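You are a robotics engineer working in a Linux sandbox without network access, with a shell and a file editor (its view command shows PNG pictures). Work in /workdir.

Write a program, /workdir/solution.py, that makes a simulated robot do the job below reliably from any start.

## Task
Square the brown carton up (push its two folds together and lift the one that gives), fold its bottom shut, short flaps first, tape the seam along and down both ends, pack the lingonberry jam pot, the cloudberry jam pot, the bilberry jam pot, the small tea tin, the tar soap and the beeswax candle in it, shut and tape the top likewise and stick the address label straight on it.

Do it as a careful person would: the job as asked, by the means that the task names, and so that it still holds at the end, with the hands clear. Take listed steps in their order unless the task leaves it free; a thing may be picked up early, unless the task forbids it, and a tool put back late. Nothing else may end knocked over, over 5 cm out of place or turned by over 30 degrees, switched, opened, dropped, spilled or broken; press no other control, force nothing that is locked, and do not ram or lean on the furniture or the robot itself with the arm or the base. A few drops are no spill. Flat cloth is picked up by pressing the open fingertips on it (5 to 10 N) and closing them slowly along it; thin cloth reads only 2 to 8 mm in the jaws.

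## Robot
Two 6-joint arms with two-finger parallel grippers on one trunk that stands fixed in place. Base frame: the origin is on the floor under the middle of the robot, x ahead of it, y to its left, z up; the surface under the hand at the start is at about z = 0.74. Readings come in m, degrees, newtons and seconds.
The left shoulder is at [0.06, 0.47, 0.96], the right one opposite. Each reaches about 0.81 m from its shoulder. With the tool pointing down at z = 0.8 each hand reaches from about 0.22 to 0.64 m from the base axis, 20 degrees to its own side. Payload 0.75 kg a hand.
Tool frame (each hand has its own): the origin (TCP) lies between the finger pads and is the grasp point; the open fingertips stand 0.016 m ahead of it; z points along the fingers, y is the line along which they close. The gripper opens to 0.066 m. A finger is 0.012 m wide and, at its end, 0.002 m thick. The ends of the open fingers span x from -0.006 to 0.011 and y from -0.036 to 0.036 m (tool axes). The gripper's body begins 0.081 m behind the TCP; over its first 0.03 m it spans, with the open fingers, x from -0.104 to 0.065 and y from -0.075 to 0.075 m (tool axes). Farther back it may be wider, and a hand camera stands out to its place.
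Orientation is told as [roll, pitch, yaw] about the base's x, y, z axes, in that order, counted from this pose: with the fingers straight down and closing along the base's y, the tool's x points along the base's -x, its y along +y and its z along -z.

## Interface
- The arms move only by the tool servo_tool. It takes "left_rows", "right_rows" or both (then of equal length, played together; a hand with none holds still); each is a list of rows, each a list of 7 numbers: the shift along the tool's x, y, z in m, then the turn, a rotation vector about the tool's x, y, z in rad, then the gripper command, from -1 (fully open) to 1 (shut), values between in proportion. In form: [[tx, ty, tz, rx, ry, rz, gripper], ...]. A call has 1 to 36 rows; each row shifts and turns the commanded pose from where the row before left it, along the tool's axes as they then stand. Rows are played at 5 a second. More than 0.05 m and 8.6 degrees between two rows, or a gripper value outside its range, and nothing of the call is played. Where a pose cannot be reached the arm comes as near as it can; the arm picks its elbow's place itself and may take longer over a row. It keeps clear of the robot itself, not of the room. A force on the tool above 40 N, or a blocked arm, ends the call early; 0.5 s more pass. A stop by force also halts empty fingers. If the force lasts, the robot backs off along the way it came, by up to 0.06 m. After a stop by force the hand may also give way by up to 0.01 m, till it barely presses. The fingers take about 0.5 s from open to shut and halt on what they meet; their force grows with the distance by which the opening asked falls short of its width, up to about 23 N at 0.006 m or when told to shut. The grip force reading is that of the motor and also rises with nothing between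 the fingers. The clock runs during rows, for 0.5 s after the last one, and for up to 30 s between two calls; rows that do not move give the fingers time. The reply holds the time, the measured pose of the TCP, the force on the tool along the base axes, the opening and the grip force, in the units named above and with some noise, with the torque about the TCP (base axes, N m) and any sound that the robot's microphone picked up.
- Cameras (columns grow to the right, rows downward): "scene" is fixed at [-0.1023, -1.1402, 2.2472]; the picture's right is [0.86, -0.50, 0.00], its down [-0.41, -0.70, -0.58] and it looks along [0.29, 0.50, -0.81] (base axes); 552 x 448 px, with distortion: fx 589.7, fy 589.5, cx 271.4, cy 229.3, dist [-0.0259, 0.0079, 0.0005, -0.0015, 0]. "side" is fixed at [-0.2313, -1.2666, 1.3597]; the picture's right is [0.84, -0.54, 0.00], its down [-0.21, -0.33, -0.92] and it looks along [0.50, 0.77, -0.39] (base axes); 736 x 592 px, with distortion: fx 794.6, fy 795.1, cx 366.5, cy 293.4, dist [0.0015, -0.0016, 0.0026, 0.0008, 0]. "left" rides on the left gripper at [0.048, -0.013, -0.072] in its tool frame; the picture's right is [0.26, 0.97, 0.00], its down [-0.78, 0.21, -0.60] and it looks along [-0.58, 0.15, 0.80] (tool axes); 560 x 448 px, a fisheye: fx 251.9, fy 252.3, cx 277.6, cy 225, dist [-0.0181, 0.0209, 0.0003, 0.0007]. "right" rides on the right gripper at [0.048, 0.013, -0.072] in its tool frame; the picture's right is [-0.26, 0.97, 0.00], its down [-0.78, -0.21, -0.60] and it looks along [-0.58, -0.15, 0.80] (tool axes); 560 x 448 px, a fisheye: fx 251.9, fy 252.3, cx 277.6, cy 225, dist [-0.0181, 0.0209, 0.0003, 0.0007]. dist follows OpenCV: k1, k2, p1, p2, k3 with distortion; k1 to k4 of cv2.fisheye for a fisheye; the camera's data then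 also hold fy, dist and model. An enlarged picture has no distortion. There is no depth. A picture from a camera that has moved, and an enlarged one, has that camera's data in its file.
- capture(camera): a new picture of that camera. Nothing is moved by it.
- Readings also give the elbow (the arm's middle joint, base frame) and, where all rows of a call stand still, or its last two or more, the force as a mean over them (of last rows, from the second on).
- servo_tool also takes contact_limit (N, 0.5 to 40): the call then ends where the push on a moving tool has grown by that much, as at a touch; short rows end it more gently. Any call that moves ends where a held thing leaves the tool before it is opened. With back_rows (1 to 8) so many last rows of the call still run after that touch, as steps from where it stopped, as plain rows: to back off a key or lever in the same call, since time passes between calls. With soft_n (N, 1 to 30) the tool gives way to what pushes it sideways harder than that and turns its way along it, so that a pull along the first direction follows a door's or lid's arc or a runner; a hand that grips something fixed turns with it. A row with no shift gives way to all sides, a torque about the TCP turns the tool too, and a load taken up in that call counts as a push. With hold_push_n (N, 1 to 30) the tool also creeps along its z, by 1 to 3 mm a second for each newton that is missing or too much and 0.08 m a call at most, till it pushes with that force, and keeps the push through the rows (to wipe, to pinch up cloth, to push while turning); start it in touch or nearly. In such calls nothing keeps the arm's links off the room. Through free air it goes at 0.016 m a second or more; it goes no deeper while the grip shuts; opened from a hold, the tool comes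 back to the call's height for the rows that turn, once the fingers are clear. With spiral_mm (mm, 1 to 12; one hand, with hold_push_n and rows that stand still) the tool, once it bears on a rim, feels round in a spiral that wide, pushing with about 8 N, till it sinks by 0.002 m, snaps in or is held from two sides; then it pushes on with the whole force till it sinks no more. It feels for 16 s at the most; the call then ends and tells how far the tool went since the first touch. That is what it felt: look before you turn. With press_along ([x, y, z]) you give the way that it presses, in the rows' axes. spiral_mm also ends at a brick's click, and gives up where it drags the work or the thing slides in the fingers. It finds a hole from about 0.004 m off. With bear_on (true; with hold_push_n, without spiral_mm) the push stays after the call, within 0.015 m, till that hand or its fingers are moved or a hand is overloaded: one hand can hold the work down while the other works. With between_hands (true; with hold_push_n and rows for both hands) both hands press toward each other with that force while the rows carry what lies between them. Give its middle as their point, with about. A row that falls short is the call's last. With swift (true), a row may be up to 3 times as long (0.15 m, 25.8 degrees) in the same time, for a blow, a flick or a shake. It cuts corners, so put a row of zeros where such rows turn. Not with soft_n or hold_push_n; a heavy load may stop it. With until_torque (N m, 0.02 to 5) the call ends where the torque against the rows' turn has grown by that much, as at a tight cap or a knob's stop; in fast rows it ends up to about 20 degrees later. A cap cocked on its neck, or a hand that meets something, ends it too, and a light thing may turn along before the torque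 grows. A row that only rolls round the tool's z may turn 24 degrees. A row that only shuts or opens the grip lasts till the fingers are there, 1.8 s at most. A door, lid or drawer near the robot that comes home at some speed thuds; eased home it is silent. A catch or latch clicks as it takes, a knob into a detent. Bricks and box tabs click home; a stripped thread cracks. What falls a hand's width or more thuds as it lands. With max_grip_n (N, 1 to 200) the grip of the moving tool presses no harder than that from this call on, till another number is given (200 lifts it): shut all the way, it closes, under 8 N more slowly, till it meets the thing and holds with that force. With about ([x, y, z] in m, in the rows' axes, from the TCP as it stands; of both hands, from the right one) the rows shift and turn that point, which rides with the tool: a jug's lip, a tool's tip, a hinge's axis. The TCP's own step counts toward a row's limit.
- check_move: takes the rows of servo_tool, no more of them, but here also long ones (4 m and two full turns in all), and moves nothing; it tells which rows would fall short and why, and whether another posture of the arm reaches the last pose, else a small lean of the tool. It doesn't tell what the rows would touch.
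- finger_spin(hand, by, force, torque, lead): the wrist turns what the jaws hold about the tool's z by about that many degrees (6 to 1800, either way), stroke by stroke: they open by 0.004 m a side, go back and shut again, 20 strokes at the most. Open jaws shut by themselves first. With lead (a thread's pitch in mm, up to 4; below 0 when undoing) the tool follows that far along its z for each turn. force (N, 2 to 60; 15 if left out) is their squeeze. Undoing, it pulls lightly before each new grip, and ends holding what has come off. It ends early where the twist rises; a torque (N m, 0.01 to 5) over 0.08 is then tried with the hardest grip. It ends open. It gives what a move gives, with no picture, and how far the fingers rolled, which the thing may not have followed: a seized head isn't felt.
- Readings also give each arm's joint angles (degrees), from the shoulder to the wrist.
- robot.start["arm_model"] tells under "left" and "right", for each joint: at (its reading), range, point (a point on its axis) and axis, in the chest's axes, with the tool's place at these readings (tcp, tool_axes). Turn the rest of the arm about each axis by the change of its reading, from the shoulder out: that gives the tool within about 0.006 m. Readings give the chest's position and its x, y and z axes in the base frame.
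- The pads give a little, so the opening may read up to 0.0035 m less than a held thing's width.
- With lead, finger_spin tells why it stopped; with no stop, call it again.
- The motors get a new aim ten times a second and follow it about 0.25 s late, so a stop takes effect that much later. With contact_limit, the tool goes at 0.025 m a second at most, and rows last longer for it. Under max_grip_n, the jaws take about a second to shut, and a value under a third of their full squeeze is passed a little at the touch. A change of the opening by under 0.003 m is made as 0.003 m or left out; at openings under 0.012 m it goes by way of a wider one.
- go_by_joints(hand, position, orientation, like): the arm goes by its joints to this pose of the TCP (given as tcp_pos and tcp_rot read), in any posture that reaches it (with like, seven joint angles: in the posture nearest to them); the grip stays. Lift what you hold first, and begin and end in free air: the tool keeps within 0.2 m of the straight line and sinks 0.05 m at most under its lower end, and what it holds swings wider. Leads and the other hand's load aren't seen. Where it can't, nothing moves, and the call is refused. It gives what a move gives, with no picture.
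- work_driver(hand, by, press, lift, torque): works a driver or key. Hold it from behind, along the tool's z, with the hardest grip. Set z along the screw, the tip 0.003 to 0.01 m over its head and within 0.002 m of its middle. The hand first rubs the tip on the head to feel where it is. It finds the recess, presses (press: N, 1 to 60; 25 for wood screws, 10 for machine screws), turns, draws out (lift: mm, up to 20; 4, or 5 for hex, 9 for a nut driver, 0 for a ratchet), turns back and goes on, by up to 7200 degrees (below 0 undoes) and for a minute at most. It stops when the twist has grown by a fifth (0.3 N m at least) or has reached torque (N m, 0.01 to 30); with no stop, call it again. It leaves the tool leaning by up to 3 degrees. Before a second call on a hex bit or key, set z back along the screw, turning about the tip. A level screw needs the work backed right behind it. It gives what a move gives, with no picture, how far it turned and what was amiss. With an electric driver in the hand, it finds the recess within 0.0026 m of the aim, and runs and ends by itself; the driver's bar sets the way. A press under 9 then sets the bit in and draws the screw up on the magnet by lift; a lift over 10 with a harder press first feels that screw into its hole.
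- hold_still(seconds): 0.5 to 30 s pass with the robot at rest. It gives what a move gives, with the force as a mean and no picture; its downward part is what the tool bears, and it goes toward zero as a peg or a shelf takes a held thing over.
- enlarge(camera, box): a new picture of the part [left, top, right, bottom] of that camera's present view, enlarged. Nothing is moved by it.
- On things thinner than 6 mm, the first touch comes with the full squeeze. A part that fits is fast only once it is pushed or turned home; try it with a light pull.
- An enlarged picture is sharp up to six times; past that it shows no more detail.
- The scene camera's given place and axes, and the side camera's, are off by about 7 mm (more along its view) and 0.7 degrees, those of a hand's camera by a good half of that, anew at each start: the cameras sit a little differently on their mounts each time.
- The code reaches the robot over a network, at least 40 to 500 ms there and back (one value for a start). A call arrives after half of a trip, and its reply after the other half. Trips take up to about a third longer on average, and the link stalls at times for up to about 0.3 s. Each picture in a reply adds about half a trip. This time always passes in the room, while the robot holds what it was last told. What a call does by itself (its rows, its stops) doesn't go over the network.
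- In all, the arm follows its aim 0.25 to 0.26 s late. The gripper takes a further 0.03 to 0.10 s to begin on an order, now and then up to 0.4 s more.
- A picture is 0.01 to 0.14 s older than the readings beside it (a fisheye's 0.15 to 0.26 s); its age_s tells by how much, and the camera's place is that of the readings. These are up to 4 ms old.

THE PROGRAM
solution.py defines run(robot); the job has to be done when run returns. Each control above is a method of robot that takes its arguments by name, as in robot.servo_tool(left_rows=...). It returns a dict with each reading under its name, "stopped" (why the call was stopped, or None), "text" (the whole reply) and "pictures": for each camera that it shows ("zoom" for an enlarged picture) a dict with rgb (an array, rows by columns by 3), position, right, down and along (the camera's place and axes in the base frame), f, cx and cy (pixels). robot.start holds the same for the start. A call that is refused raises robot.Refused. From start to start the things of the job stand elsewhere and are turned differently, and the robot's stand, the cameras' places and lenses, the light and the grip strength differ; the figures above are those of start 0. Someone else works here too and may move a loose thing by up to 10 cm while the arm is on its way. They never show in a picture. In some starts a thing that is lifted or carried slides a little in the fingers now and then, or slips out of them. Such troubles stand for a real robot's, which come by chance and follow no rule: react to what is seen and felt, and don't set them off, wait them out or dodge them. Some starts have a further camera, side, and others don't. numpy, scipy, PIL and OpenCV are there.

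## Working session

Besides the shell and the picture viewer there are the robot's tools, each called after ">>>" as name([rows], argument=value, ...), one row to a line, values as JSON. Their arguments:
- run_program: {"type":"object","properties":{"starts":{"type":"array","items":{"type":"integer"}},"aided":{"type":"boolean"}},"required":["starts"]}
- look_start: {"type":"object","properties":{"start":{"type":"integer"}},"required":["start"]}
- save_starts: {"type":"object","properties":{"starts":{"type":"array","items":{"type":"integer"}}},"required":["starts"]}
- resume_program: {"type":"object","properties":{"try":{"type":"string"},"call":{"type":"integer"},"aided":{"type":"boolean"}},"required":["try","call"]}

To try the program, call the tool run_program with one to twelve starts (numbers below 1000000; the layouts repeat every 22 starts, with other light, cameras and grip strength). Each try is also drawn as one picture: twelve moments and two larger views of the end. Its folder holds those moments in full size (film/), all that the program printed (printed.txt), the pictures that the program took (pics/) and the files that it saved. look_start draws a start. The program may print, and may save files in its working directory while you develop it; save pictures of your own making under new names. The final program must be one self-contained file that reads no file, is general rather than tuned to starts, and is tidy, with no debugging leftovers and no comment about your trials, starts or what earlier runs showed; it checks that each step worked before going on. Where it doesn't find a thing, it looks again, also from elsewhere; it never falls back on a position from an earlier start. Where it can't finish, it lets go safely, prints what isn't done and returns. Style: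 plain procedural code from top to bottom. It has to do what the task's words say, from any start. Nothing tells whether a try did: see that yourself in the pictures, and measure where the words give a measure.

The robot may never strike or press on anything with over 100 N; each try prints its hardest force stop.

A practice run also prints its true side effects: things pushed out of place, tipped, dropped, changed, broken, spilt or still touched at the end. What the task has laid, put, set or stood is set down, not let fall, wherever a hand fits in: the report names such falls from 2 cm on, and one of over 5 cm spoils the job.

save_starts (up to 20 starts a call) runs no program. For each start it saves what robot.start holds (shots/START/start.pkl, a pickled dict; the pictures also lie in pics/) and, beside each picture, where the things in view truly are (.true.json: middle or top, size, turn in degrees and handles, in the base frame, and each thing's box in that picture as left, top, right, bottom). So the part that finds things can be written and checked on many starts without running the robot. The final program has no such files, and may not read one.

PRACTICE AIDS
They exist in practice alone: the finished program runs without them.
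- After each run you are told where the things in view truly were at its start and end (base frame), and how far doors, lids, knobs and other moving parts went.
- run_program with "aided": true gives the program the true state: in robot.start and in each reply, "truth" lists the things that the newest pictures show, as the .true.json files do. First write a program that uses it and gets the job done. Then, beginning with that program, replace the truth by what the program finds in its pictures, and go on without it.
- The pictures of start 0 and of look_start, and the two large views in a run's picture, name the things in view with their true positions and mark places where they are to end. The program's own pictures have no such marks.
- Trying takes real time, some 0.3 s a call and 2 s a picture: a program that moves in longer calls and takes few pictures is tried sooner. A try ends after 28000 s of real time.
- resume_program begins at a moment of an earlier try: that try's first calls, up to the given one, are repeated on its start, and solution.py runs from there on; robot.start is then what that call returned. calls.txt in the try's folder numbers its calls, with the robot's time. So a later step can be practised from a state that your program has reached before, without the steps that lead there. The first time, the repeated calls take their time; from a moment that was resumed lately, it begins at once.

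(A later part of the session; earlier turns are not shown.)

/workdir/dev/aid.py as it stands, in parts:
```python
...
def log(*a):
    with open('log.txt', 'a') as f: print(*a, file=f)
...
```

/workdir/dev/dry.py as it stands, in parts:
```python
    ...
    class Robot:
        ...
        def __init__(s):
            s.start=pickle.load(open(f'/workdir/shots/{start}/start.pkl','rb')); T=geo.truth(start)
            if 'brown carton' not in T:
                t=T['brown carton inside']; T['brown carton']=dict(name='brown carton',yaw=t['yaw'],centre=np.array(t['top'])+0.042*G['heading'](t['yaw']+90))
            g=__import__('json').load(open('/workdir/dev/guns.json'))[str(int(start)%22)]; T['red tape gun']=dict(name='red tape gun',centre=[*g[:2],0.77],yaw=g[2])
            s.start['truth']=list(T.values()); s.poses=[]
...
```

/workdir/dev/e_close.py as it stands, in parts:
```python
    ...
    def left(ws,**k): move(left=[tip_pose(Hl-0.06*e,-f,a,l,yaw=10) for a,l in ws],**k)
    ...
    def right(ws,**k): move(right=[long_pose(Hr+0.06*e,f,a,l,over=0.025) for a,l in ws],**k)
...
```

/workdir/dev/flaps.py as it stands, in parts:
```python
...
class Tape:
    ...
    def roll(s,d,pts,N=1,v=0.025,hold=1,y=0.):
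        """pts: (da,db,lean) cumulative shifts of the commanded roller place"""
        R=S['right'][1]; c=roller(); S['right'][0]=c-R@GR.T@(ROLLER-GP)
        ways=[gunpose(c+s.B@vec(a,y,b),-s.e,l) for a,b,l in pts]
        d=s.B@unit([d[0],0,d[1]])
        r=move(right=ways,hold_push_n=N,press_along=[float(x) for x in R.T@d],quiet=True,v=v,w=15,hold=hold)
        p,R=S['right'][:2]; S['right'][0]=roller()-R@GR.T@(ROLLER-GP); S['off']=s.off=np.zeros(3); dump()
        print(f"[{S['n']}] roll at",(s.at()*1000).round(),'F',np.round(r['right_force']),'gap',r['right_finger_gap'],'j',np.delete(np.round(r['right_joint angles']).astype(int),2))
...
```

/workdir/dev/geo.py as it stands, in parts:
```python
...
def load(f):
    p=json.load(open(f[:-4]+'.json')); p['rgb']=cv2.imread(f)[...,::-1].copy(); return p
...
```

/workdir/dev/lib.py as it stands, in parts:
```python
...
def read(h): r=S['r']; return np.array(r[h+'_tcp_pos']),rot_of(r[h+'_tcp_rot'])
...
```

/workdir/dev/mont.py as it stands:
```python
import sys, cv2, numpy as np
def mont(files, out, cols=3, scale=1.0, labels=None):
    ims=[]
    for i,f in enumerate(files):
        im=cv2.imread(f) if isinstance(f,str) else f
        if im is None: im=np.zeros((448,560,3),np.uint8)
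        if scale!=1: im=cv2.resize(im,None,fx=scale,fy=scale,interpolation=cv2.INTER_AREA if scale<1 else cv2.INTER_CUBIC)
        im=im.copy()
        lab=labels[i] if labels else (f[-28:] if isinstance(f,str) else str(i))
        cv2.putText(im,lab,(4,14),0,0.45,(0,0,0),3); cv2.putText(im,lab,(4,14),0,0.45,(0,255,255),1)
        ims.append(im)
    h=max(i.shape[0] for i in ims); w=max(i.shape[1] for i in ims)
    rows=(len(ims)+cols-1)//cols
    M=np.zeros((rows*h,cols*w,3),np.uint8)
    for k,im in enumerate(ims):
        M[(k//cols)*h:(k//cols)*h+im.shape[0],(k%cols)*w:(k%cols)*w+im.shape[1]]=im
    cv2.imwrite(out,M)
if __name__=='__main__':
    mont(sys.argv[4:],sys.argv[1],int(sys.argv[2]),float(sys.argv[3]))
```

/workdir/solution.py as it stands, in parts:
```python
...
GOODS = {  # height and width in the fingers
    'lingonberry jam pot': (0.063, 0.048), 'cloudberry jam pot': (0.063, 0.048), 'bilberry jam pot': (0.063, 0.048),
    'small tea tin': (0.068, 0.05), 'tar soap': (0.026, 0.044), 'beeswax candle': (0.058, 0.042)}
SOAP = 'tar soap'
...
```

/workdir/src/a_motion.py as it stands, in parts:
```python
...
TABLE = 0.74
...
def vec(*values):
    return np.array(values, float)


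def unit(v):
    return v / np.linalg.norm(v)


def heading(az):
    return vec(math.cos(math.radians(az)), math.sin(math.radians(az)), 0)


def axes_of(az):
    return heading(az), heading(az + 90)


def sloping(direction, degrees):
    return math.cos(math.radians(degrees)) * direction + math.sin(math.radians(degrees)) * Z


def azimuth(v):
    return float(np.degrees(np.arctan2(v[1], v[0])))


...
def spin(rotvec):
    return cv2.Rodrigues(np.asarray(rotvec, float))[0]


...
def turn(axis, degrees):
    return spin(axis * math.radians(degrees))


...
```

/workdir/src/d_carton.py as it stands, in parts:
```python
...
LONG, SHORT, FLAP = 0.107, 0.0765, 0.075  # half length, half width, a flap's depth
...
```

View /workdir/v/a.png

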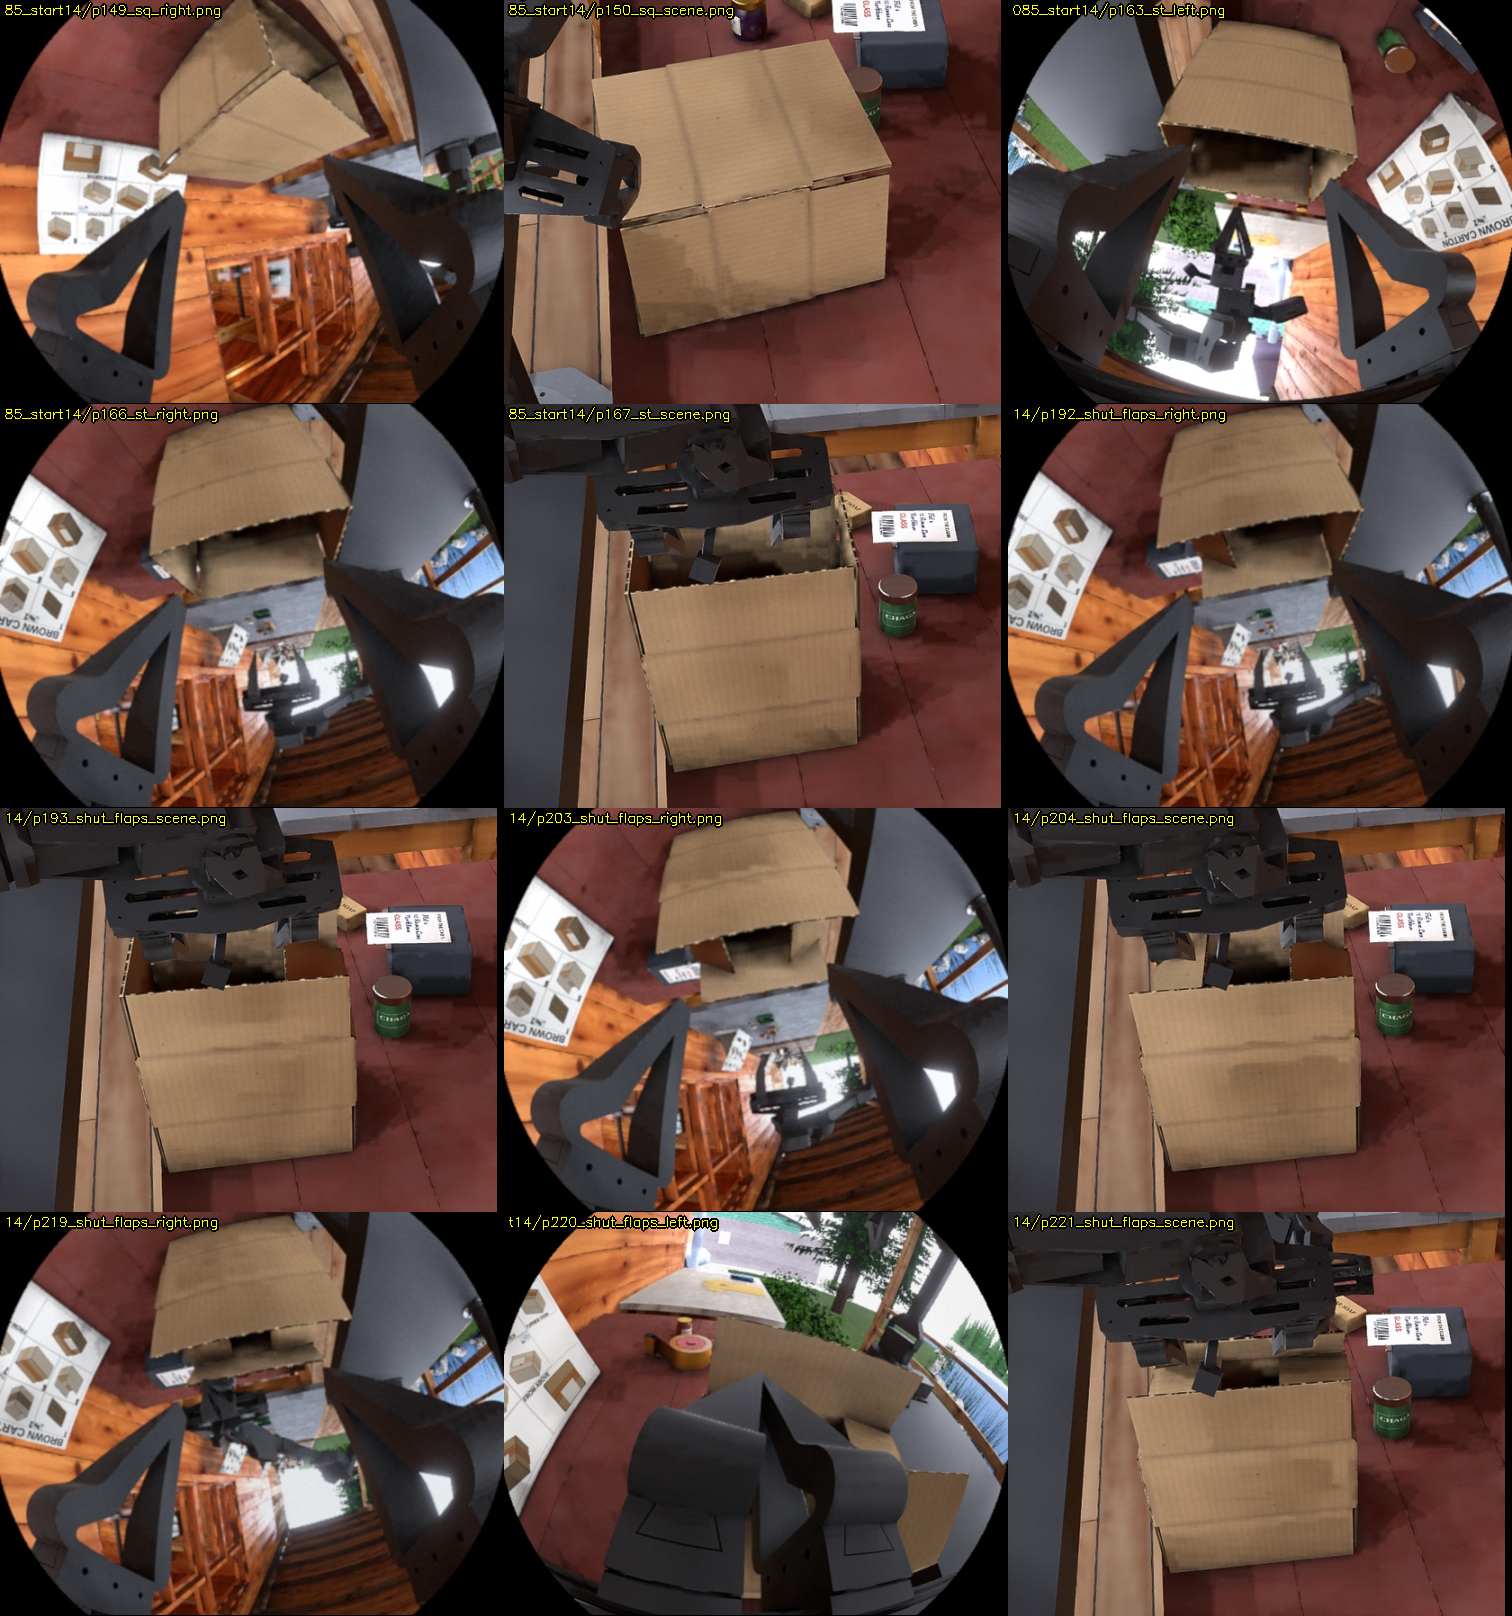

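```bash
cd /workdir; python3 dev/mont.py v/a.png 4 0.68 $(for r in 085_start1 085_start8 085_start20 084_start9 084_start11 084_start13; do ls runs/$r/p006_survey_left.png runs/$r/p014_survey_right.png; done)
```

```text
(no output)
```

View /workdir/v/a.png

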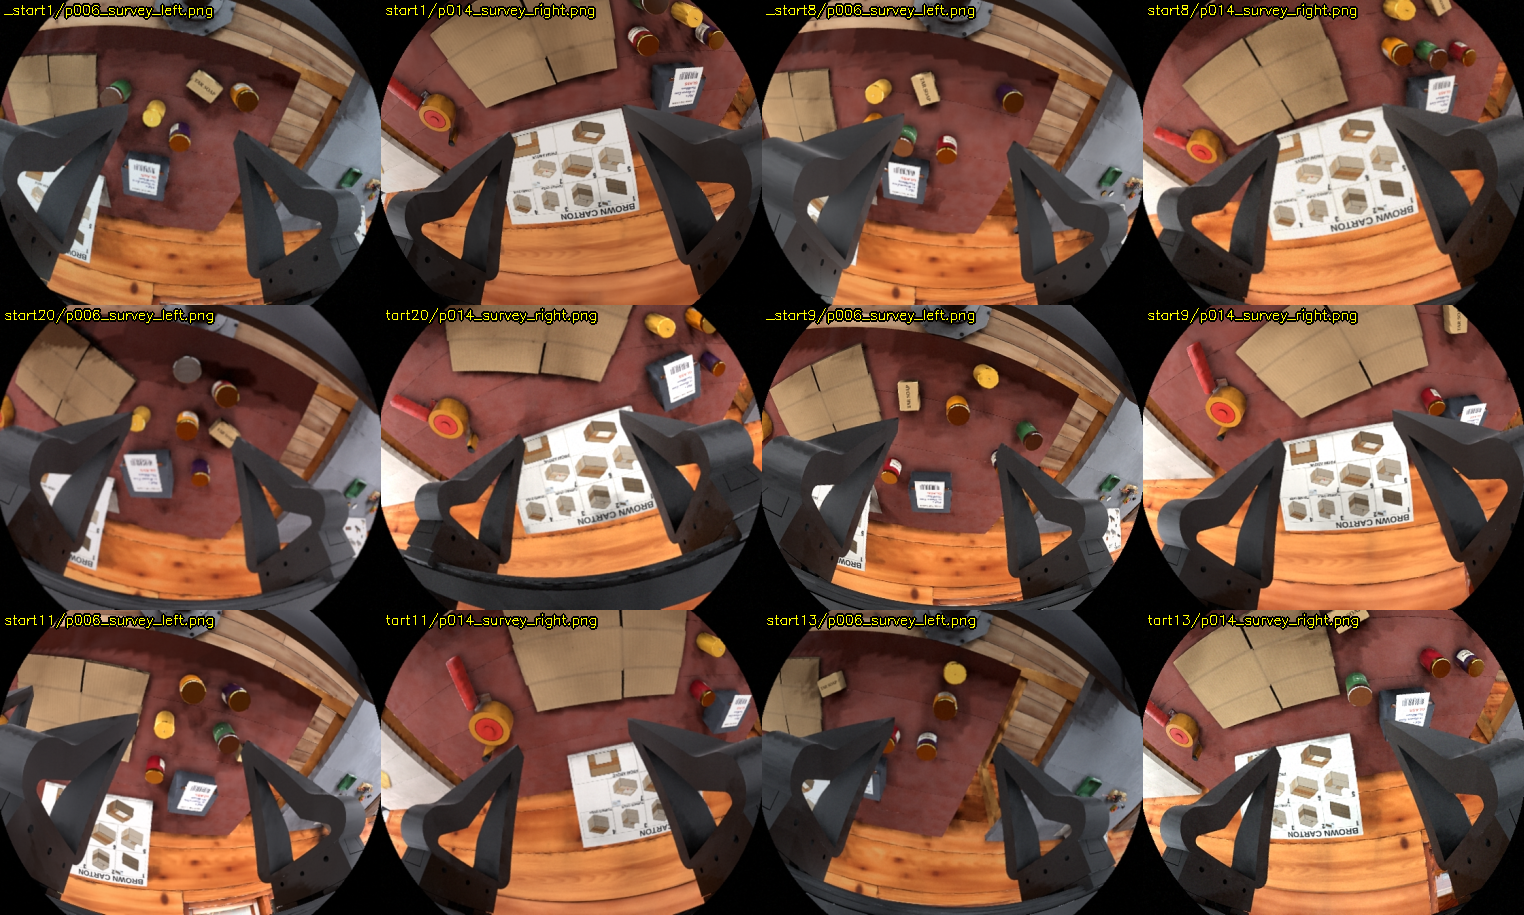

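```bash
cd /workdir; cat dev/src.py; python3 - <<'E'
import json,glob
p=json.load(open('runs/085_start14/p166_st_right.json'))
for t in p['truth']: print(t)
print({k:v for k,v in p.items() if k not in('truth',)})
E
python3 - <<'E'
import pickle
s=pickle.load(open('/workdir/shots/0/start.pkl','rb')); print(s.keys()); print(s['arm_model']['right'])
E
```

```text
import glob,sys,numpy as np
exec('\n'.join(open(f).read() for f in sorted(glob.glob('/workdir/src/*.py'))))
np.set_printoptions(precision=3,suppress=True,linewidth=160)
def easy(h,ways): return round(max(ease_along(h,q,ways) for q in postures(h,*ways[0][:2])[1]))
{'name': 'brown carton', 'centre': [0.38, -0.039, 0.864], 'size': [0.21, 0.096, 0.004], 'yaw': 179.0, 'tilt': 90, 'foot_top_z': [0.816, 0.912]}
{'name': 'lingonberry jam pot', 'centre': [0.585, -0.701, 0.771], 'size': [0.048, 0.048, 0.063], 'yaw': -122.0, 'tilt': 0, 'foot_top_z': [0.74, 0.803]}
{'name': 'brown carton inside', 'top': [0.379, -0.116, 0.906], 'size': [0.198, 0.138], 'yaw': 179.0}
{'name': 'cloudberry jam pot', 'centre': [0.3, -0.681, 0.771], 'size': [0.048, 0.048, 0.063], 'yaw': -85.0, 'tilt': 0, 'foot_top_z': [0.74, 0.803]}
{'name': 'bilberry jam pot', 'centre': [0.463, 0.212, 0.771], 'size': [0.048, 0.048, 0.063], 'yaw': -101.0, 'tilt': 0, 'foot_top_z': [0.74, 0.803]}
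{'name': 'small tea tin', 'centre': [0.567, -0.004, 0.774], 'size': [0.05, 0.05, 0.068], 'yaw': 1.0, 'tilt': 0, 'foot_top_z': [0.74, 0.808]}
{'name': 'tar soap', 'centre': [0.554, 0.266, 0.753], 'size': [0.066, 0.044, 0.026], 'yaw': -61.0, 'tilt': 0, 'foot_top_z': [0.74, 0.766]}
{'name': 'beeswax candle', 'centre': [0.3, -0.532, 0.769], 'size': [0.042, 0.042, 0.058], 'yaw': 46.0, 'tilt': 0, 'foot_top_z': [0.74, 0.798]}
{'name': 'address label', 'centre': [0.616, 0.113, 0.815], 'size': [0.076, 0.114, 0.0], 'yaw': -100.0, 'tilt': 0, 'foot_top_z': [0.814, 0.816]}
{'name': 'brown carton front bottom flap', 'centre': [0.38, -0.039, 0.95], 'handles': [[0.414, -0.04, 0.98]], 'moves': 'turns', 'axis': [1.0, -0.01, 0.0], 'pivot': [0.38, -0.039, 0.912], 'now': 0.0, 'shut_open': [90.0, 0.0]}
{'name': 'brown carton back bottom flap', 'centre': [0.372, -0.192, 0.95], 'handles': [[0.338, -0.191, 0.98]], 'moves': 'turns', 'axis': [-1.0, 0.01, 0.0], 'pivot': [0.372, -0.193, 0.912], 'now': 0.9, 'shut_open': [90.0, 0.0]}
{'name': 'brown carton left bottom flap', 'centre': [0.483, -0.118, 0.946], 'handles': [[0.481, -0.142, 0.976]], 'moves': 'turns', 'axis': [-0.06, -1.0, 0.0], 'pivot': [0.483, -0.118, 0.908], 'now': 0.0, 'shut_open': [90.0, 0.0]}
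{'name': 'brown carton right bottom flap', 'centre': [0.269, -0.115, 0.946], 'handles': [[0.27, -0.091, 0.976]], 'moves': 'turns', 'axis': [0.06, 1.0, 0.0], 'pivot': [0.269, -0.115, 0.908], 'now': -0.0, 'shut_open': [90.0, 0.0]}
{'name': 'brown carton back wall', 'centre': [0.372, -0.193, 0.864], 'moves': 'turns', 'axis': [0.0, 0.0, 1.0], 'pivot': [0.267, -0.19, 0.864], 'now': 92.6, 'shut_open': [90.0, 0.0]}
{'name': 'brown carton left wall', 'centre': [0.483, -0.118, 0.864], 'moves': 'turns', 'axis': [0.0, 0.0, 1.0], 'pivot': [0.477, -0.193, 0.864], 'now': 87.4, 'shut_open': [90.0, 0.0]}
{'name': 'brown carton right wall', 'centre': [0.269, -0.115, 0.864], 'moves': 'turns', 'axis': [0.0, 0.0, 1.0], 'pivot': [0.275, -0.04, 0.864], 'now': 87.4, 'shut_open': [90.0, 0.0]}
{'position': [0.3421, -0.3552, 1.1275], 'right': [-0.942, 0.2876, 0.1729], 'down': [0.2451, 0.2382, 0.9398], 'along': [0.229, 0.9277, -0.2949], 'f': 251.9, 'cx': 277.6, 'cy': 225.0, 'fy': 252.3, 'dist': [-0.0181, 0.0209, 0.0003, 0.0007], 'model': 'fisheye', 'age_s': 0.217, 'now': {'left_tcp_pos': [0.3878, 0.0456, 1.0985], 'left_tcp_rot': [-0.9, -37.2, -94.5], 'left_force': [-8.6, 7.3, -3.9], 'left_ft_torque': [-0.19, -0.1, 0.05], 'left_finger_gap': 0.0659, 'left_gripper_force': 0.0, 'left_joint angles': [41.8, 20.0, 0.0, 63.0, 30.4, 75.2, -55.2], 'left_elbow': [0.1778, 0.364, 1.221], 'right_tcp_pos': [0.3609, -0.2745, 1.0991], 'right_tcp_rot': [1.4, -37.1, 84.2], 'right_force': [8.7, 2.9, 4.2], 'right_ft_torque': [-0.19, 0.16, 0.09], 'right_finger_gap': 0.0657, 'right_gripper_force': 0.0, 'right_joint angles': [14.4, -10.6, 0.0, 102.1, 35.9, 78.2, -74.7], 'right_elbow': [0.063, -0.4693, 1.2664]}}
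dict_keys(['stopped', 'text', 't', 'left_tcp_pos', 'left_tcp_rot', 'left_force', 'left_ft_torque', 'left_finger_gap', 'left_gripper_force', 'left_joint angles', 'left_elbow', 'right_tcp_pos', 'right_tcp_rot', 'right_force', 'right_ft_torque', 'right_finger_gap', 'right_gripper_force', 'right_joint angles', 'right_elbow', 'chest position', 'chest axes', 'pictures', 'arm_model'])
{'at': [9.77, -0.84, 0.0, 100.11, 0.08, 81.54, 9.73], 'range': [[-175.0, 175.0], [-104.0, 70.0], [0.0, 0.0], [2.0, 178.0], [-175.0, 175.0], [-105.0, 126.0], [-175.0, 175.0]], 'point': [[0.06, -0.47, -0.048], [0.06, -0.47, 0.0], [0.06, -0.47, 0.0], [0.1143, -0.4607, 0.3008], [0.3089, -0.4272, 0.2686], [0.4061, -0.4104, 0.2525], [0.4046, -0.4105, 0.1478]], 'axis': [[0.0, 0.0, 1.0], [-0.1696, 0.9855, 0.0], [0.0, 0.0, 0.0], [-0.1696, 0.9855, 0.0], [0.9727, 0.1674, -0.161], [-0.1694, 0.9855, 0.0014], [-0.0141, -0.001, -0.9999]], 'slides': [False, False, False, False, False, False, False], 'tcp': [0.4034, -0.4106, 0.0528], 'tool_axes': [[-0.9999, 0.0004, 0.0133], [0.0004, 1.0, -0.001], [-0.0133, -0.001, -0.9999]]}
```

```bash
cd /workdir; python3 - <<'E'
import cv2,glob,numpy as np,sys
sys.path.insert(0,'dev'); from mont import mont
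R='runs/085_start14/'
fs=sorted(glob.glob(R+'*clear_work*left.png')+glob.glob(R+'*clear_work*right.png'))[:2]+sorted(glob.glob(R+'*pack_right.png'))[:13]+sorted(glob.glob(R+'*tape_seam_right.png'))[:1]+[R+'p818_lab_left.png',R+'p075_place_carton_right.png']
mont([cv2.imread(f)[:290,30:530] for f in fs],'v/a.png',3,1.0,[f[-28:] for f in fs])
E
```

```text
(no output)
```

View /workdir/v/a.png

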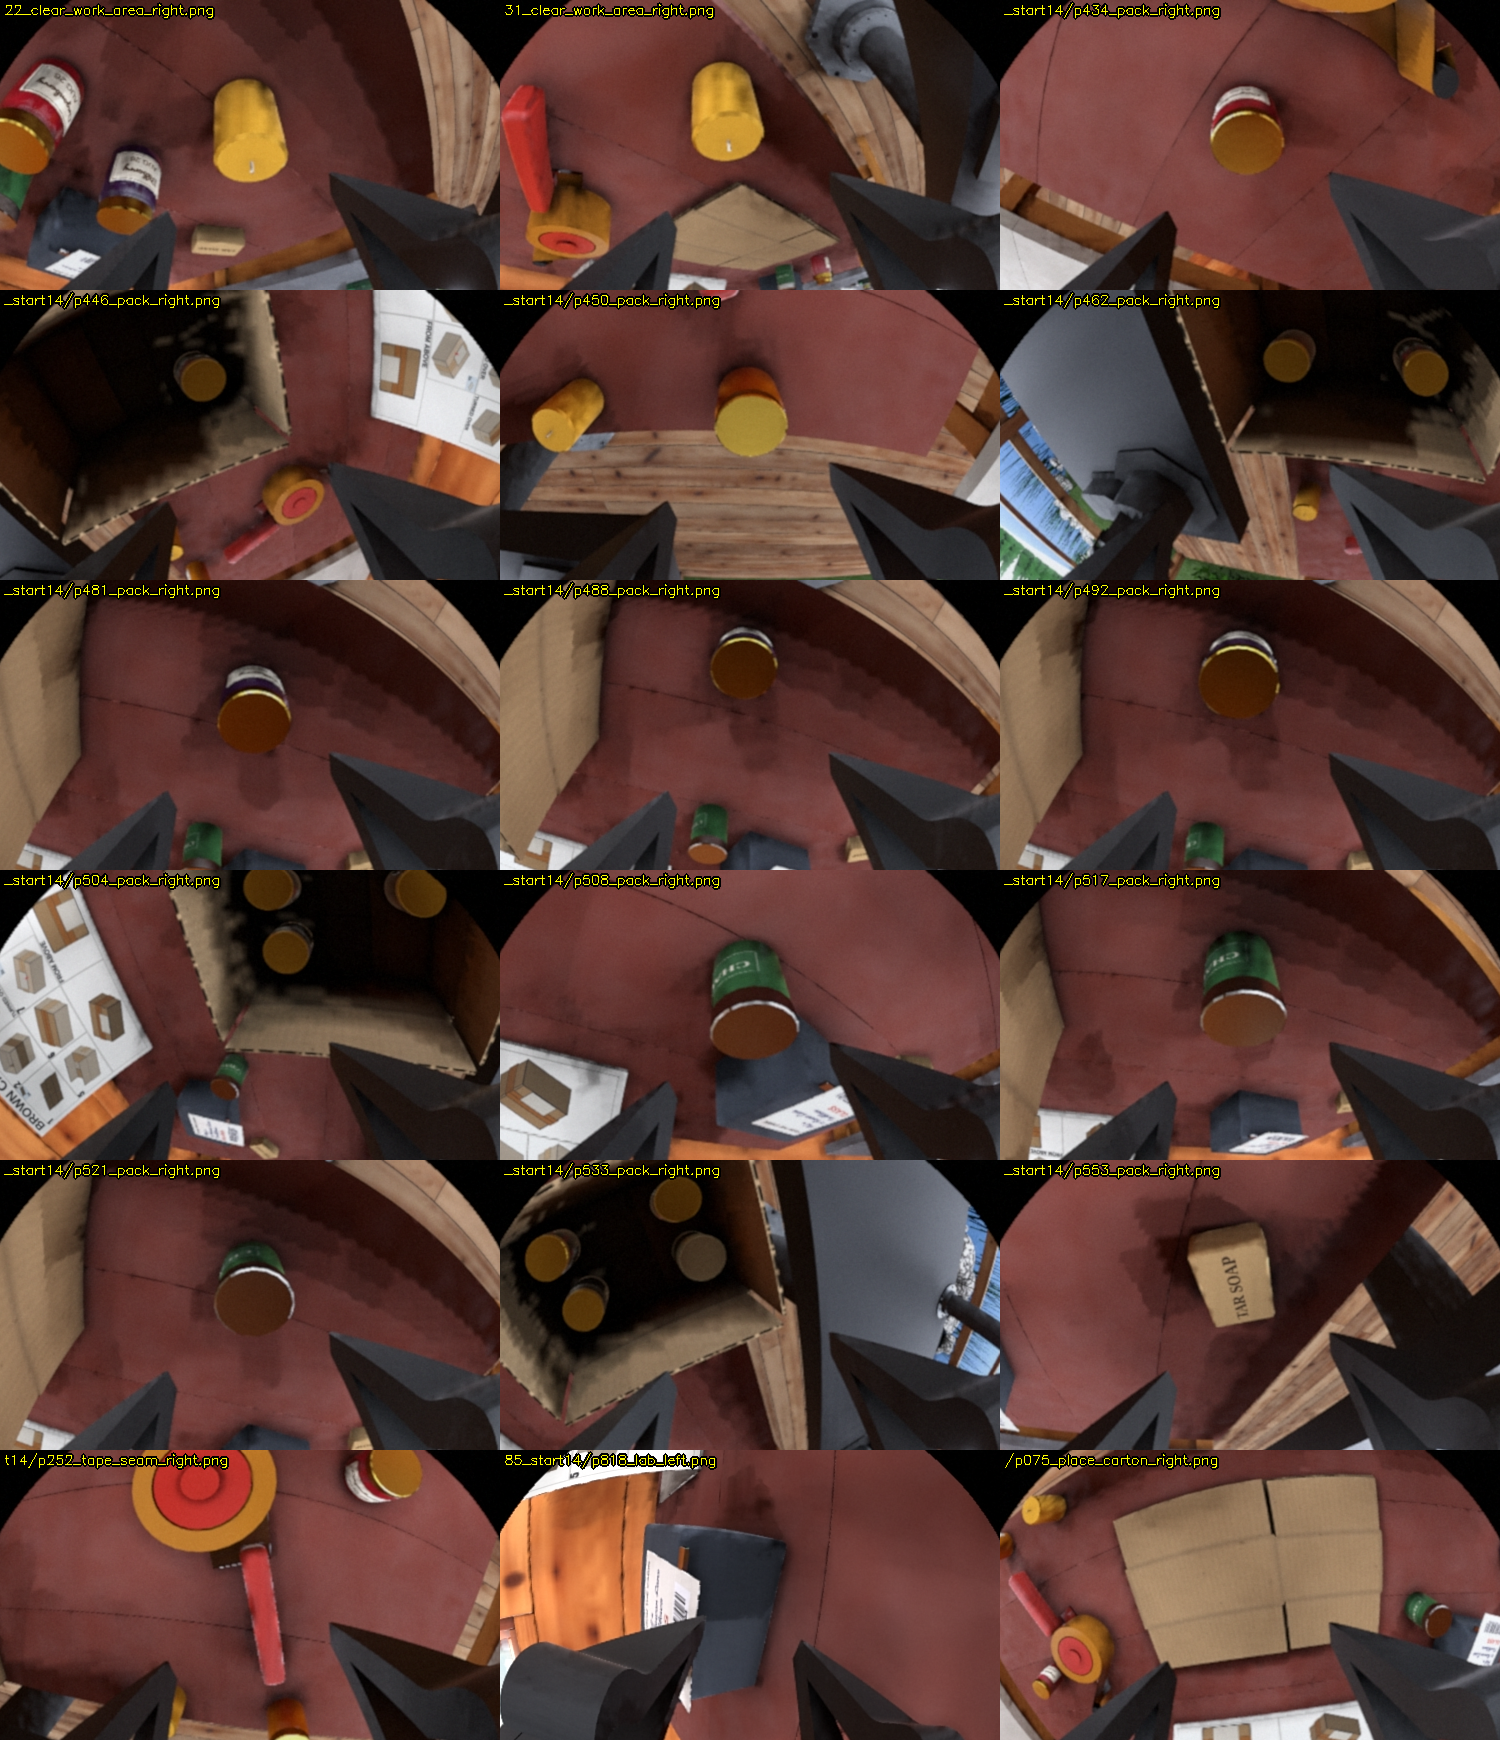

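```bash
cd /workdir
cat > dev/see0.py <<'E'
# first version of the fitting machinery, used to measure true camera poses
exec(open('/workdir/dev/src.py').read())
import json, pickle
def make_view(pic, hand):
    logs = np.log(cv2.GaussianBlur(pic['rgb'].astype(np.float32), (0, 0), 0.9) + 10)
    r, g, b = logs.transpose(2, 0, 1)
    tint = np.dstack([r - g, g - b, (r + g + b) / 3])
    return dict(pic, hand=hand, tint=tint, eye=np.array(pic['position'], float), axes=np.array([pic[k] for k in ('right', 'down', 'along')], float).T)
def project(view, P, error=np.zeros(6)):
    d = (P - view['eye'] - error[:3]) @ spin(error[3:]) @ view['axes']
    r = np.hypot(d[..., 0], d[..., 1]) + 1e-9
    t = np.arctan2(r, d[..., 2]); k = view['dist']; s = np.minimum(t * t, 2)
    return d[..., :2] * (t * (1 + s * (k[0] + s * (k[1] + s * (k[2] + s * k[3])))) / r)[..., None] * (view['f'], view['fy']) + (view['cx'], view['cy'])
def sample(image, uv):
    return cv2.remap(image, uv.reshape(-1, uv.shape[-2], 2).astype(np.float32), None, cv2.INTER_LINEAR).reshape(uv.shape[:-1] + image.shape[2:])
def ring(centre, radius, first=0, last=360, n=18):
    a = np.radians(np.linspace(first, last, n))
    return centre + radius * np.c_[np.cos(a), np.sin(a), 0 * a]
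def carton_faces(origin, R, skew, upper, lower):
    e, f, w = R.T; side = (2 * SHORT + 0.003) * (math.cos(math.radians(skew)) * e + math.sin(math.radians(skew)) * f)
    h = (LONG + 0.0015) * e
    corners = [origin - side / 2 - h, origin - side / 2 + h, origin + side / 2 + h, origin + side / 2 - h]
    faces = []
    for k in range(4):
        a, b = corners[k], corners[(k + 1) % 4]; along = unit(b - a); inward = np.cross(w, along); hinge = (0.048, 0.044)[k % 2]
        faces.append(np.array([a - hinge * w, b - hinge * w, b + hinge * w, a + hinge * w]))
        for end, angle in ((1, upper[k]), (-1, lower[k])):
            out = FLAP * (math.cos(math.radians(angle)) * end * w + math.sin(math.radians(angle)) * inward)
            p, q = a + 0.004 * along + end * hinge * w, b - 0.004 * along + end * hinge * w
            faces.append(np.array([p, q, q + out, p + out]))
    return faces
def cuboid(c, az, l, w, h):
    e, f = axes_of(az); foot = np.array([c + s * l * e + t * w * f for s, t in ((1, 1), (-1, 1), (-1, -1), (1, -1))])
    return [foot + h * Z] + [np.array([foot[k], foot[k - 1], foot[k - 1] + h * Z, foot[k] + h * Z]) for k in range(4)]
def can(c, r, h, eye):
    d = (eye - c)[:2]; a = azimuth(d); half = math.degrees(math.acos(min(1, r / max(np.linalg.norm(d), 1e-3))))
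    arc = ring(c, r, a - half, a + half, 9)
    return [ring(c + h * Z, r)[:-1], np.r_[arc, arc[::-1] + h * Z]]
def edge_samples(faces, eye, step=0.008):
    V = np.concatenate(faces); sizes = [len(f) for f in faces]; starts = np.cumsum([0] + sizes)
    nxt = np.concatenate([s + np.roll(np.arange(n), -1) for s, n in zip(starts, sizes)]); face = np.repeat(np.arange(len(faces)), sizes)
    n = np.maximum(1, np.round(np.linalg.norm(V[nxt] - V, axis=1) / step)).astype(int)
    i = np.repeat(np.arange(len(V)), n); s = ((np.concatenate([np.arange(k) for k in n]) + 0.5) / n[i])[:, None]
    P = V[i] * (1 - s) + V[nxt[i]] * s; seen = np.ones(len(P), bool); ray = P - eye; far = np.linalg.norm(ray, axis=1)
    for q in faces:
        if len(q) == 4:
            a, b = q[1] - q[0], q[3] - q[0]; nrm = np.cross(a, b); t = ((q[0] - eye) @ nrm) / (ray @ nrm + 1e-12); hit = eye + t[:, None] * ray - q[0]
            la, lb = np.linalg.norm(a), np.linalg.norm(b); u, v = hit @ a / la, hit @ b / lb
            seen &= ~((t > 0) & ((1 - t) * far > 0.006) & (u > -0.002) & (u < la + 0.002) & (v > -0.002) & (v < lb + 0.002))
    return i, nxt[i], s, face[i], seen
def finger_mask(view):
    t = view['tint']; m = ((np.abs(t[..., 0]) < 0.16) & (np.abs(t[..., 1]) < 0.2) & (t[..., 2] < 4.7)) | (t[..., 2] < 2.9)
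    return cv2.dilate(cv2.morphologyEx(m.astype(np.uint8), cv2.MORPH_OPEN, np.ones((7, 7))), np.ones((7, 7))) == 0
def measure(view, faces, error, width):
    eye = view['eye'] + error[:3]; i, j, s, face, seen = edge_samples(faces, eye); V = np.concatenate(faces)
    uv = project(view, V[i] * (1 - s) + V[j] * s, error); d = project(view, V[i] * (0.99 - s) + V[j] * (s + 0.01), error) - uv
    n = np.c_[d[:, 1], -d[:, 0]] / (np.linalg.norm(d, axis=1)[:, None] + 1e-9)
    if 'free' not in view: view['free'] = finger_mask(view).astype(np.float32)
    seen &= sample(view['free'], uv[None])[0] > 0.9
    i, j, s, uv, n = i[seen], j[seen], s[seen], uv[seen], n[seen]
    if not len(i): return None
    t = np.arange(-2.5 * width - 1, 2.5 * width + 1.1, 0.5); g = uv[:, None] + t[:, None] * n[:, None]
    prof = sample(view['tint'], g); G = np.linalg.norm((prof[:, 2:] - prof[:, :-2]) * (1.5, 1.5, 0.7), axis=2)
    peak = (G[:, 1:-1] >= G[:, 2:]) & (G[:, 1:-1] > G[:, :-2]); G = G[:, 1:-1]; t = t[2:-2]
    w = peak * G ** 2 / (G ** 2 + 0.12 ** 2) * sample(view['free'], g)[:, 2:-2] * np.exp(-0.5 * (t / width) ** 2); tot = w.sum(1)
    return i, j, s, n, uv, (w @ t) / (tot + 1e-9), tot / (tot + 0.3)
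def true_things(T, eye):
    T = {t['name'].replace('brown carton ', ''): t for t in T}; out = []
    for n, t in T.items():
        c = vec(*t.get('centre', t.get('top')))
        if n in GOODS and t['tilt'] == 0 and t['foot_top_z'][0] < 0.742:
            c[2] = TABLE
            out.append(cuboid(c, t['yaw'], 0.033, 0.022, 0.026) if n == SOAP else can(c, GOODS[n][1] / 2, GOODS[n][0], eye))
        if n == 'address label' and abs(c[2] - 0.815) < 0.002: c[2] = TABLE; out.append(cuboid(c, t['yaw'], 0.038, 0.057, 0.075)[:1])
        if n == 'red tape gun' and t['tilt'] == 0:
            c[2] = TABLE; m = c + turn(Z, t['yaw']) @ vec(0.033, 0.0075, 0.053); out.append([ring(m, 0.055, n=30)[:-1], ring(m + 0.003 * Z, 0.035, n=24)[:-1]])
    need = ('brown carton', 'back wall', 'right wall', 'left wall')
    if all(k in T for k in need) or ('brown carton' in T and T['brown carton']['tilt'] == 0 and T.get('right wall', {'now': 2})['now'] < 5):
        F = T['brown carton']; c = vec(*F['centre']); skew = T.get('right wall', {'now': 1.5})['now']
        if F['tilt'] < 3:
            e = heading(F['yaw']); R = np.c_[e, Z, np.cross(e, Z)]; mid = c + SHORT * sloping(e, skew) + (0.002 * Z if skew < 5 else 0)
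        elif F['tilt'] > 87:
            K, Rw, Lw = (vec(*T[k]['centre']) for k in need[1:]); mid = (c + K + Rw + Lw) / 4; e = unit(Rw - Lw); f = unit(K - c - e * ((K - c) @ e)); R = np.c_[e, f, np.cross(e, f)]
        else: return out
        ang = {s: [T.get(f'{n} {s} flap', {'now': 0 if F['tilt'] < 3 or (s == 'top' and c[2] > 0.85) or (s == 'bottom' and c[2] > 0.85) else 90 * (s == 'bottom')})['now'] for n in ('front', 'right', 'back', 'left')] for s in ('top', 'bottom')}
        fl = T.get('front top flap') or T.get('front bottom flap'); sgn = 1
        if fl: sgn = np.sign((vec(*fl['pivot']) - c) @ R[:, 2]) * (1 if 'top' in fl['name'] else -1)
        out.append(carton_faces(mid, R, skew, *([ang['top'], ang['bottom']] if sgn > 0 else [ang['bottom'], ang['top']])))
    return out
def load(f):
    p = json.load(open(f[:-4] + '.json')); p['rgb'] = cv2.imread(f)[..., ::-1].copy(); return make_view(p, 'left' if f.endswith('left.png') else 'right')
def draw(view, things, error, k=2):
    im = cv2.resize(view['rgb'][..., ::-1], None, fx=k, fy=k, interpolation=cv2.INTER_CUBIC)
    for faces in things:
        i, j, s, face, seen = edge_samples(faces, view['eye'] + error[:3], 0.005); V = np.concatenate(faces)
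        for u, v in project(view, (V[i] * (1 - s) + V[j] * s)[seen], error): cv2.circle(im, (int((u + .5) * k), int((v + .5) * k)), 1, (255, 255, 0), -1)
    return im
def true_error(view):
    things = true_things(view['truth'], view['eye'])
    if not things: return None
    view['free'] = finger_mask(view).astype(np.float32)
    gx, gy = (cv2.Sobel(view['tint'] * np.float32((1.5, 1.5, 0.7)), -1, *d) / 8 for d in ((1, 0), (0, 1)))
    J = np.dstack([(gx * gx).sum(2), (gx * gy).sum(2), (gy * gy).sum(2)]); J = J / (J[..., :1] + J[..., 2:] + 0.06 ** 2) * view['free'][..., None]; J = cv2.GaussianBlur(J, (0, 0), 2.0)
    P, N = [], []
    for faces in things:
        i, j, s, face, seen = edge_samples(faces, view['eye']); V = np.concatenate(faces); p = V[i] * (1 - s) + V[j] * s
        d = project(view, V[i] * (0.99 - s) + V[j] * (s + 0.01)) - project(view, p); P.append(p[seen]); N.append((np.c_[d[:, 1], -d[:, 0]] / (np.linalg.norm(d, axis=1)[:, None] + 1e-9))[seen])
    P, N = np.concatenate(P), np.concatenate(N); W = np.c_[N[:, 0] ** 2 - N[:, 1] ** 2 / 2, 3 * N[:, 0] * N[:, 1], N[:, 1] ** 2 - N[:, 0] ** 2 / 2]
    g = np.radians(np.arange(-7, 7.1, 1.0)); gz = np.radians(np.arange(-10, 10.1, 2.5)); A = view['axes']; zt = -0.58 * 0 * A[:, 0] - 0.6 * A[:, 1] + 0.8 * A[:, 2]; yt = np.cross(zt, A[:, 0])
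    errs = [np.r_[0, 0, 0, a * A[:, 0] + b * yt + c * zt] for a in g for b in g for c in gz]
    sc = [(sample(J, project(view, P, e)[None])[0] * W).sum() * (1 - 4 * e @ e) for e in errs]
    e = errs[int(np.argmax(sc))]; prior = np.diag(1 / vec(0.012, 0.012, 0.012, 0.1, 0.1, 0.1) ** 2)
    for width in (6, 5, 4, 3, 3, 2, 2, 1.5, 1.5):
        H, b, n, res = prior.copy(), -prior @ e, 0, 0
        for faces in true_things(view['truth'], view['eye'] + e[:3]):
            m = measure(view, faces, e, width)
            if m is None: continue
            i, j, s, nn, uv, t, w = m; V = np.concatenate(faces); p = V[i] * (1 - s) + V[j] * s
            D = np.array([((project(view, p, e + d) - uv) * nn).sum(1) for d in np.eye(6) * 1e-4]).T / 1e-4
            H += D.T @ (D * w[:, None]) / 9; b += D.T @ (w * t) / 9; n += w.sum(); res += w @ t ** 2
        e = e + np.linalg.solve(H, b)
    return e, np.linalg.inv(H), n, np.sqrt(res / (n + 1e-9))
E
cat > dev/t9.py <<'E'
exec(open('/workdir/dev/see0.py').read()); sys.path.insert(0,'dev'); from mont import mont
import time
ims=[]; R='runs/085_start14/'
for f in ['p002_survey_left','p006_survey_left','p012_survey_right','p014_survey_right','p149_sq_right','p166_st_right','p203_shut_flaps_right','p410_flip_left','p809_lab_left']:
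    v=load(R+f+'.png'); t0=time.time(); e,C,n,r=true_error(v); print(f,(e[:3]*1000).round(),np.degrees(e[3:]).round(1),(np.sqrt(np.diag(C))*[1e3,1e3,1e3,57,57,57]).round(1),round(n),round(r,2),round(time.time()-t0,1))
    ims.append(draw(v,true_things(v['truth'],v['eye']+e[:3]),e)[:560,100:1020])
mont(ims,'v/a.png',3,0.62)
E
python3 dev/t9.py
```

```text
p002_survey_left [ 5. -5.  5.] [ 5.3  0.9 -2. ] [3.9 2.7 2.6 0.3 0.6 0.2] 221 0.71 0.2
p006_survey_left [7. 3. 6.] [ 3.8 -0.2 -1.1] [3.5 3.5 3.2 0.5 0.6 0.2] 207 0.89 0.2
p012_survey_right [ 2. -9.  1.] [0.2 2.3 4. ] [6.1 5.4 5.6 0.5 1.  0.4] 115 0.92 0.2
p014_survey_right [ 9. -7.  3.] [-1.8  2.7  4. ] [4.8 3.5 5.2 0.5 0.7 0.4] 148 0.81 0.2
p149_sq_right [10.  0. -6.] [-3.9 -0.6  4.5] [1.2 1.  1.3 0.2 0.2 0.2] 235 1.0 0.2
p166_st_right [  6.  -6. -12.] [-0.4 -1.3  3.8] [2.  1.2 1.1 0.2 0.3 0.3] 206 0.78 0.2
p203_shut_flaps_right [  5.  -7. -11.] [-0.5 -1.   3.7] [1.8 1.2 1.2 0.2 0.3 0.3] 196 0.9 0.2
p410_flip_left [-1. -2. -3.] [ 0.3 -6.1  0. ] [4.6 1.5 4.4 0.4 0.5 0.3] 122 0.64 0.2
p809_lab_left [-1. -1. -1.] [ 3.7  0.5 -2.9] [11.8 11.3 11.5  1.1  2.9  1.4] 35 0.44 0.1
```

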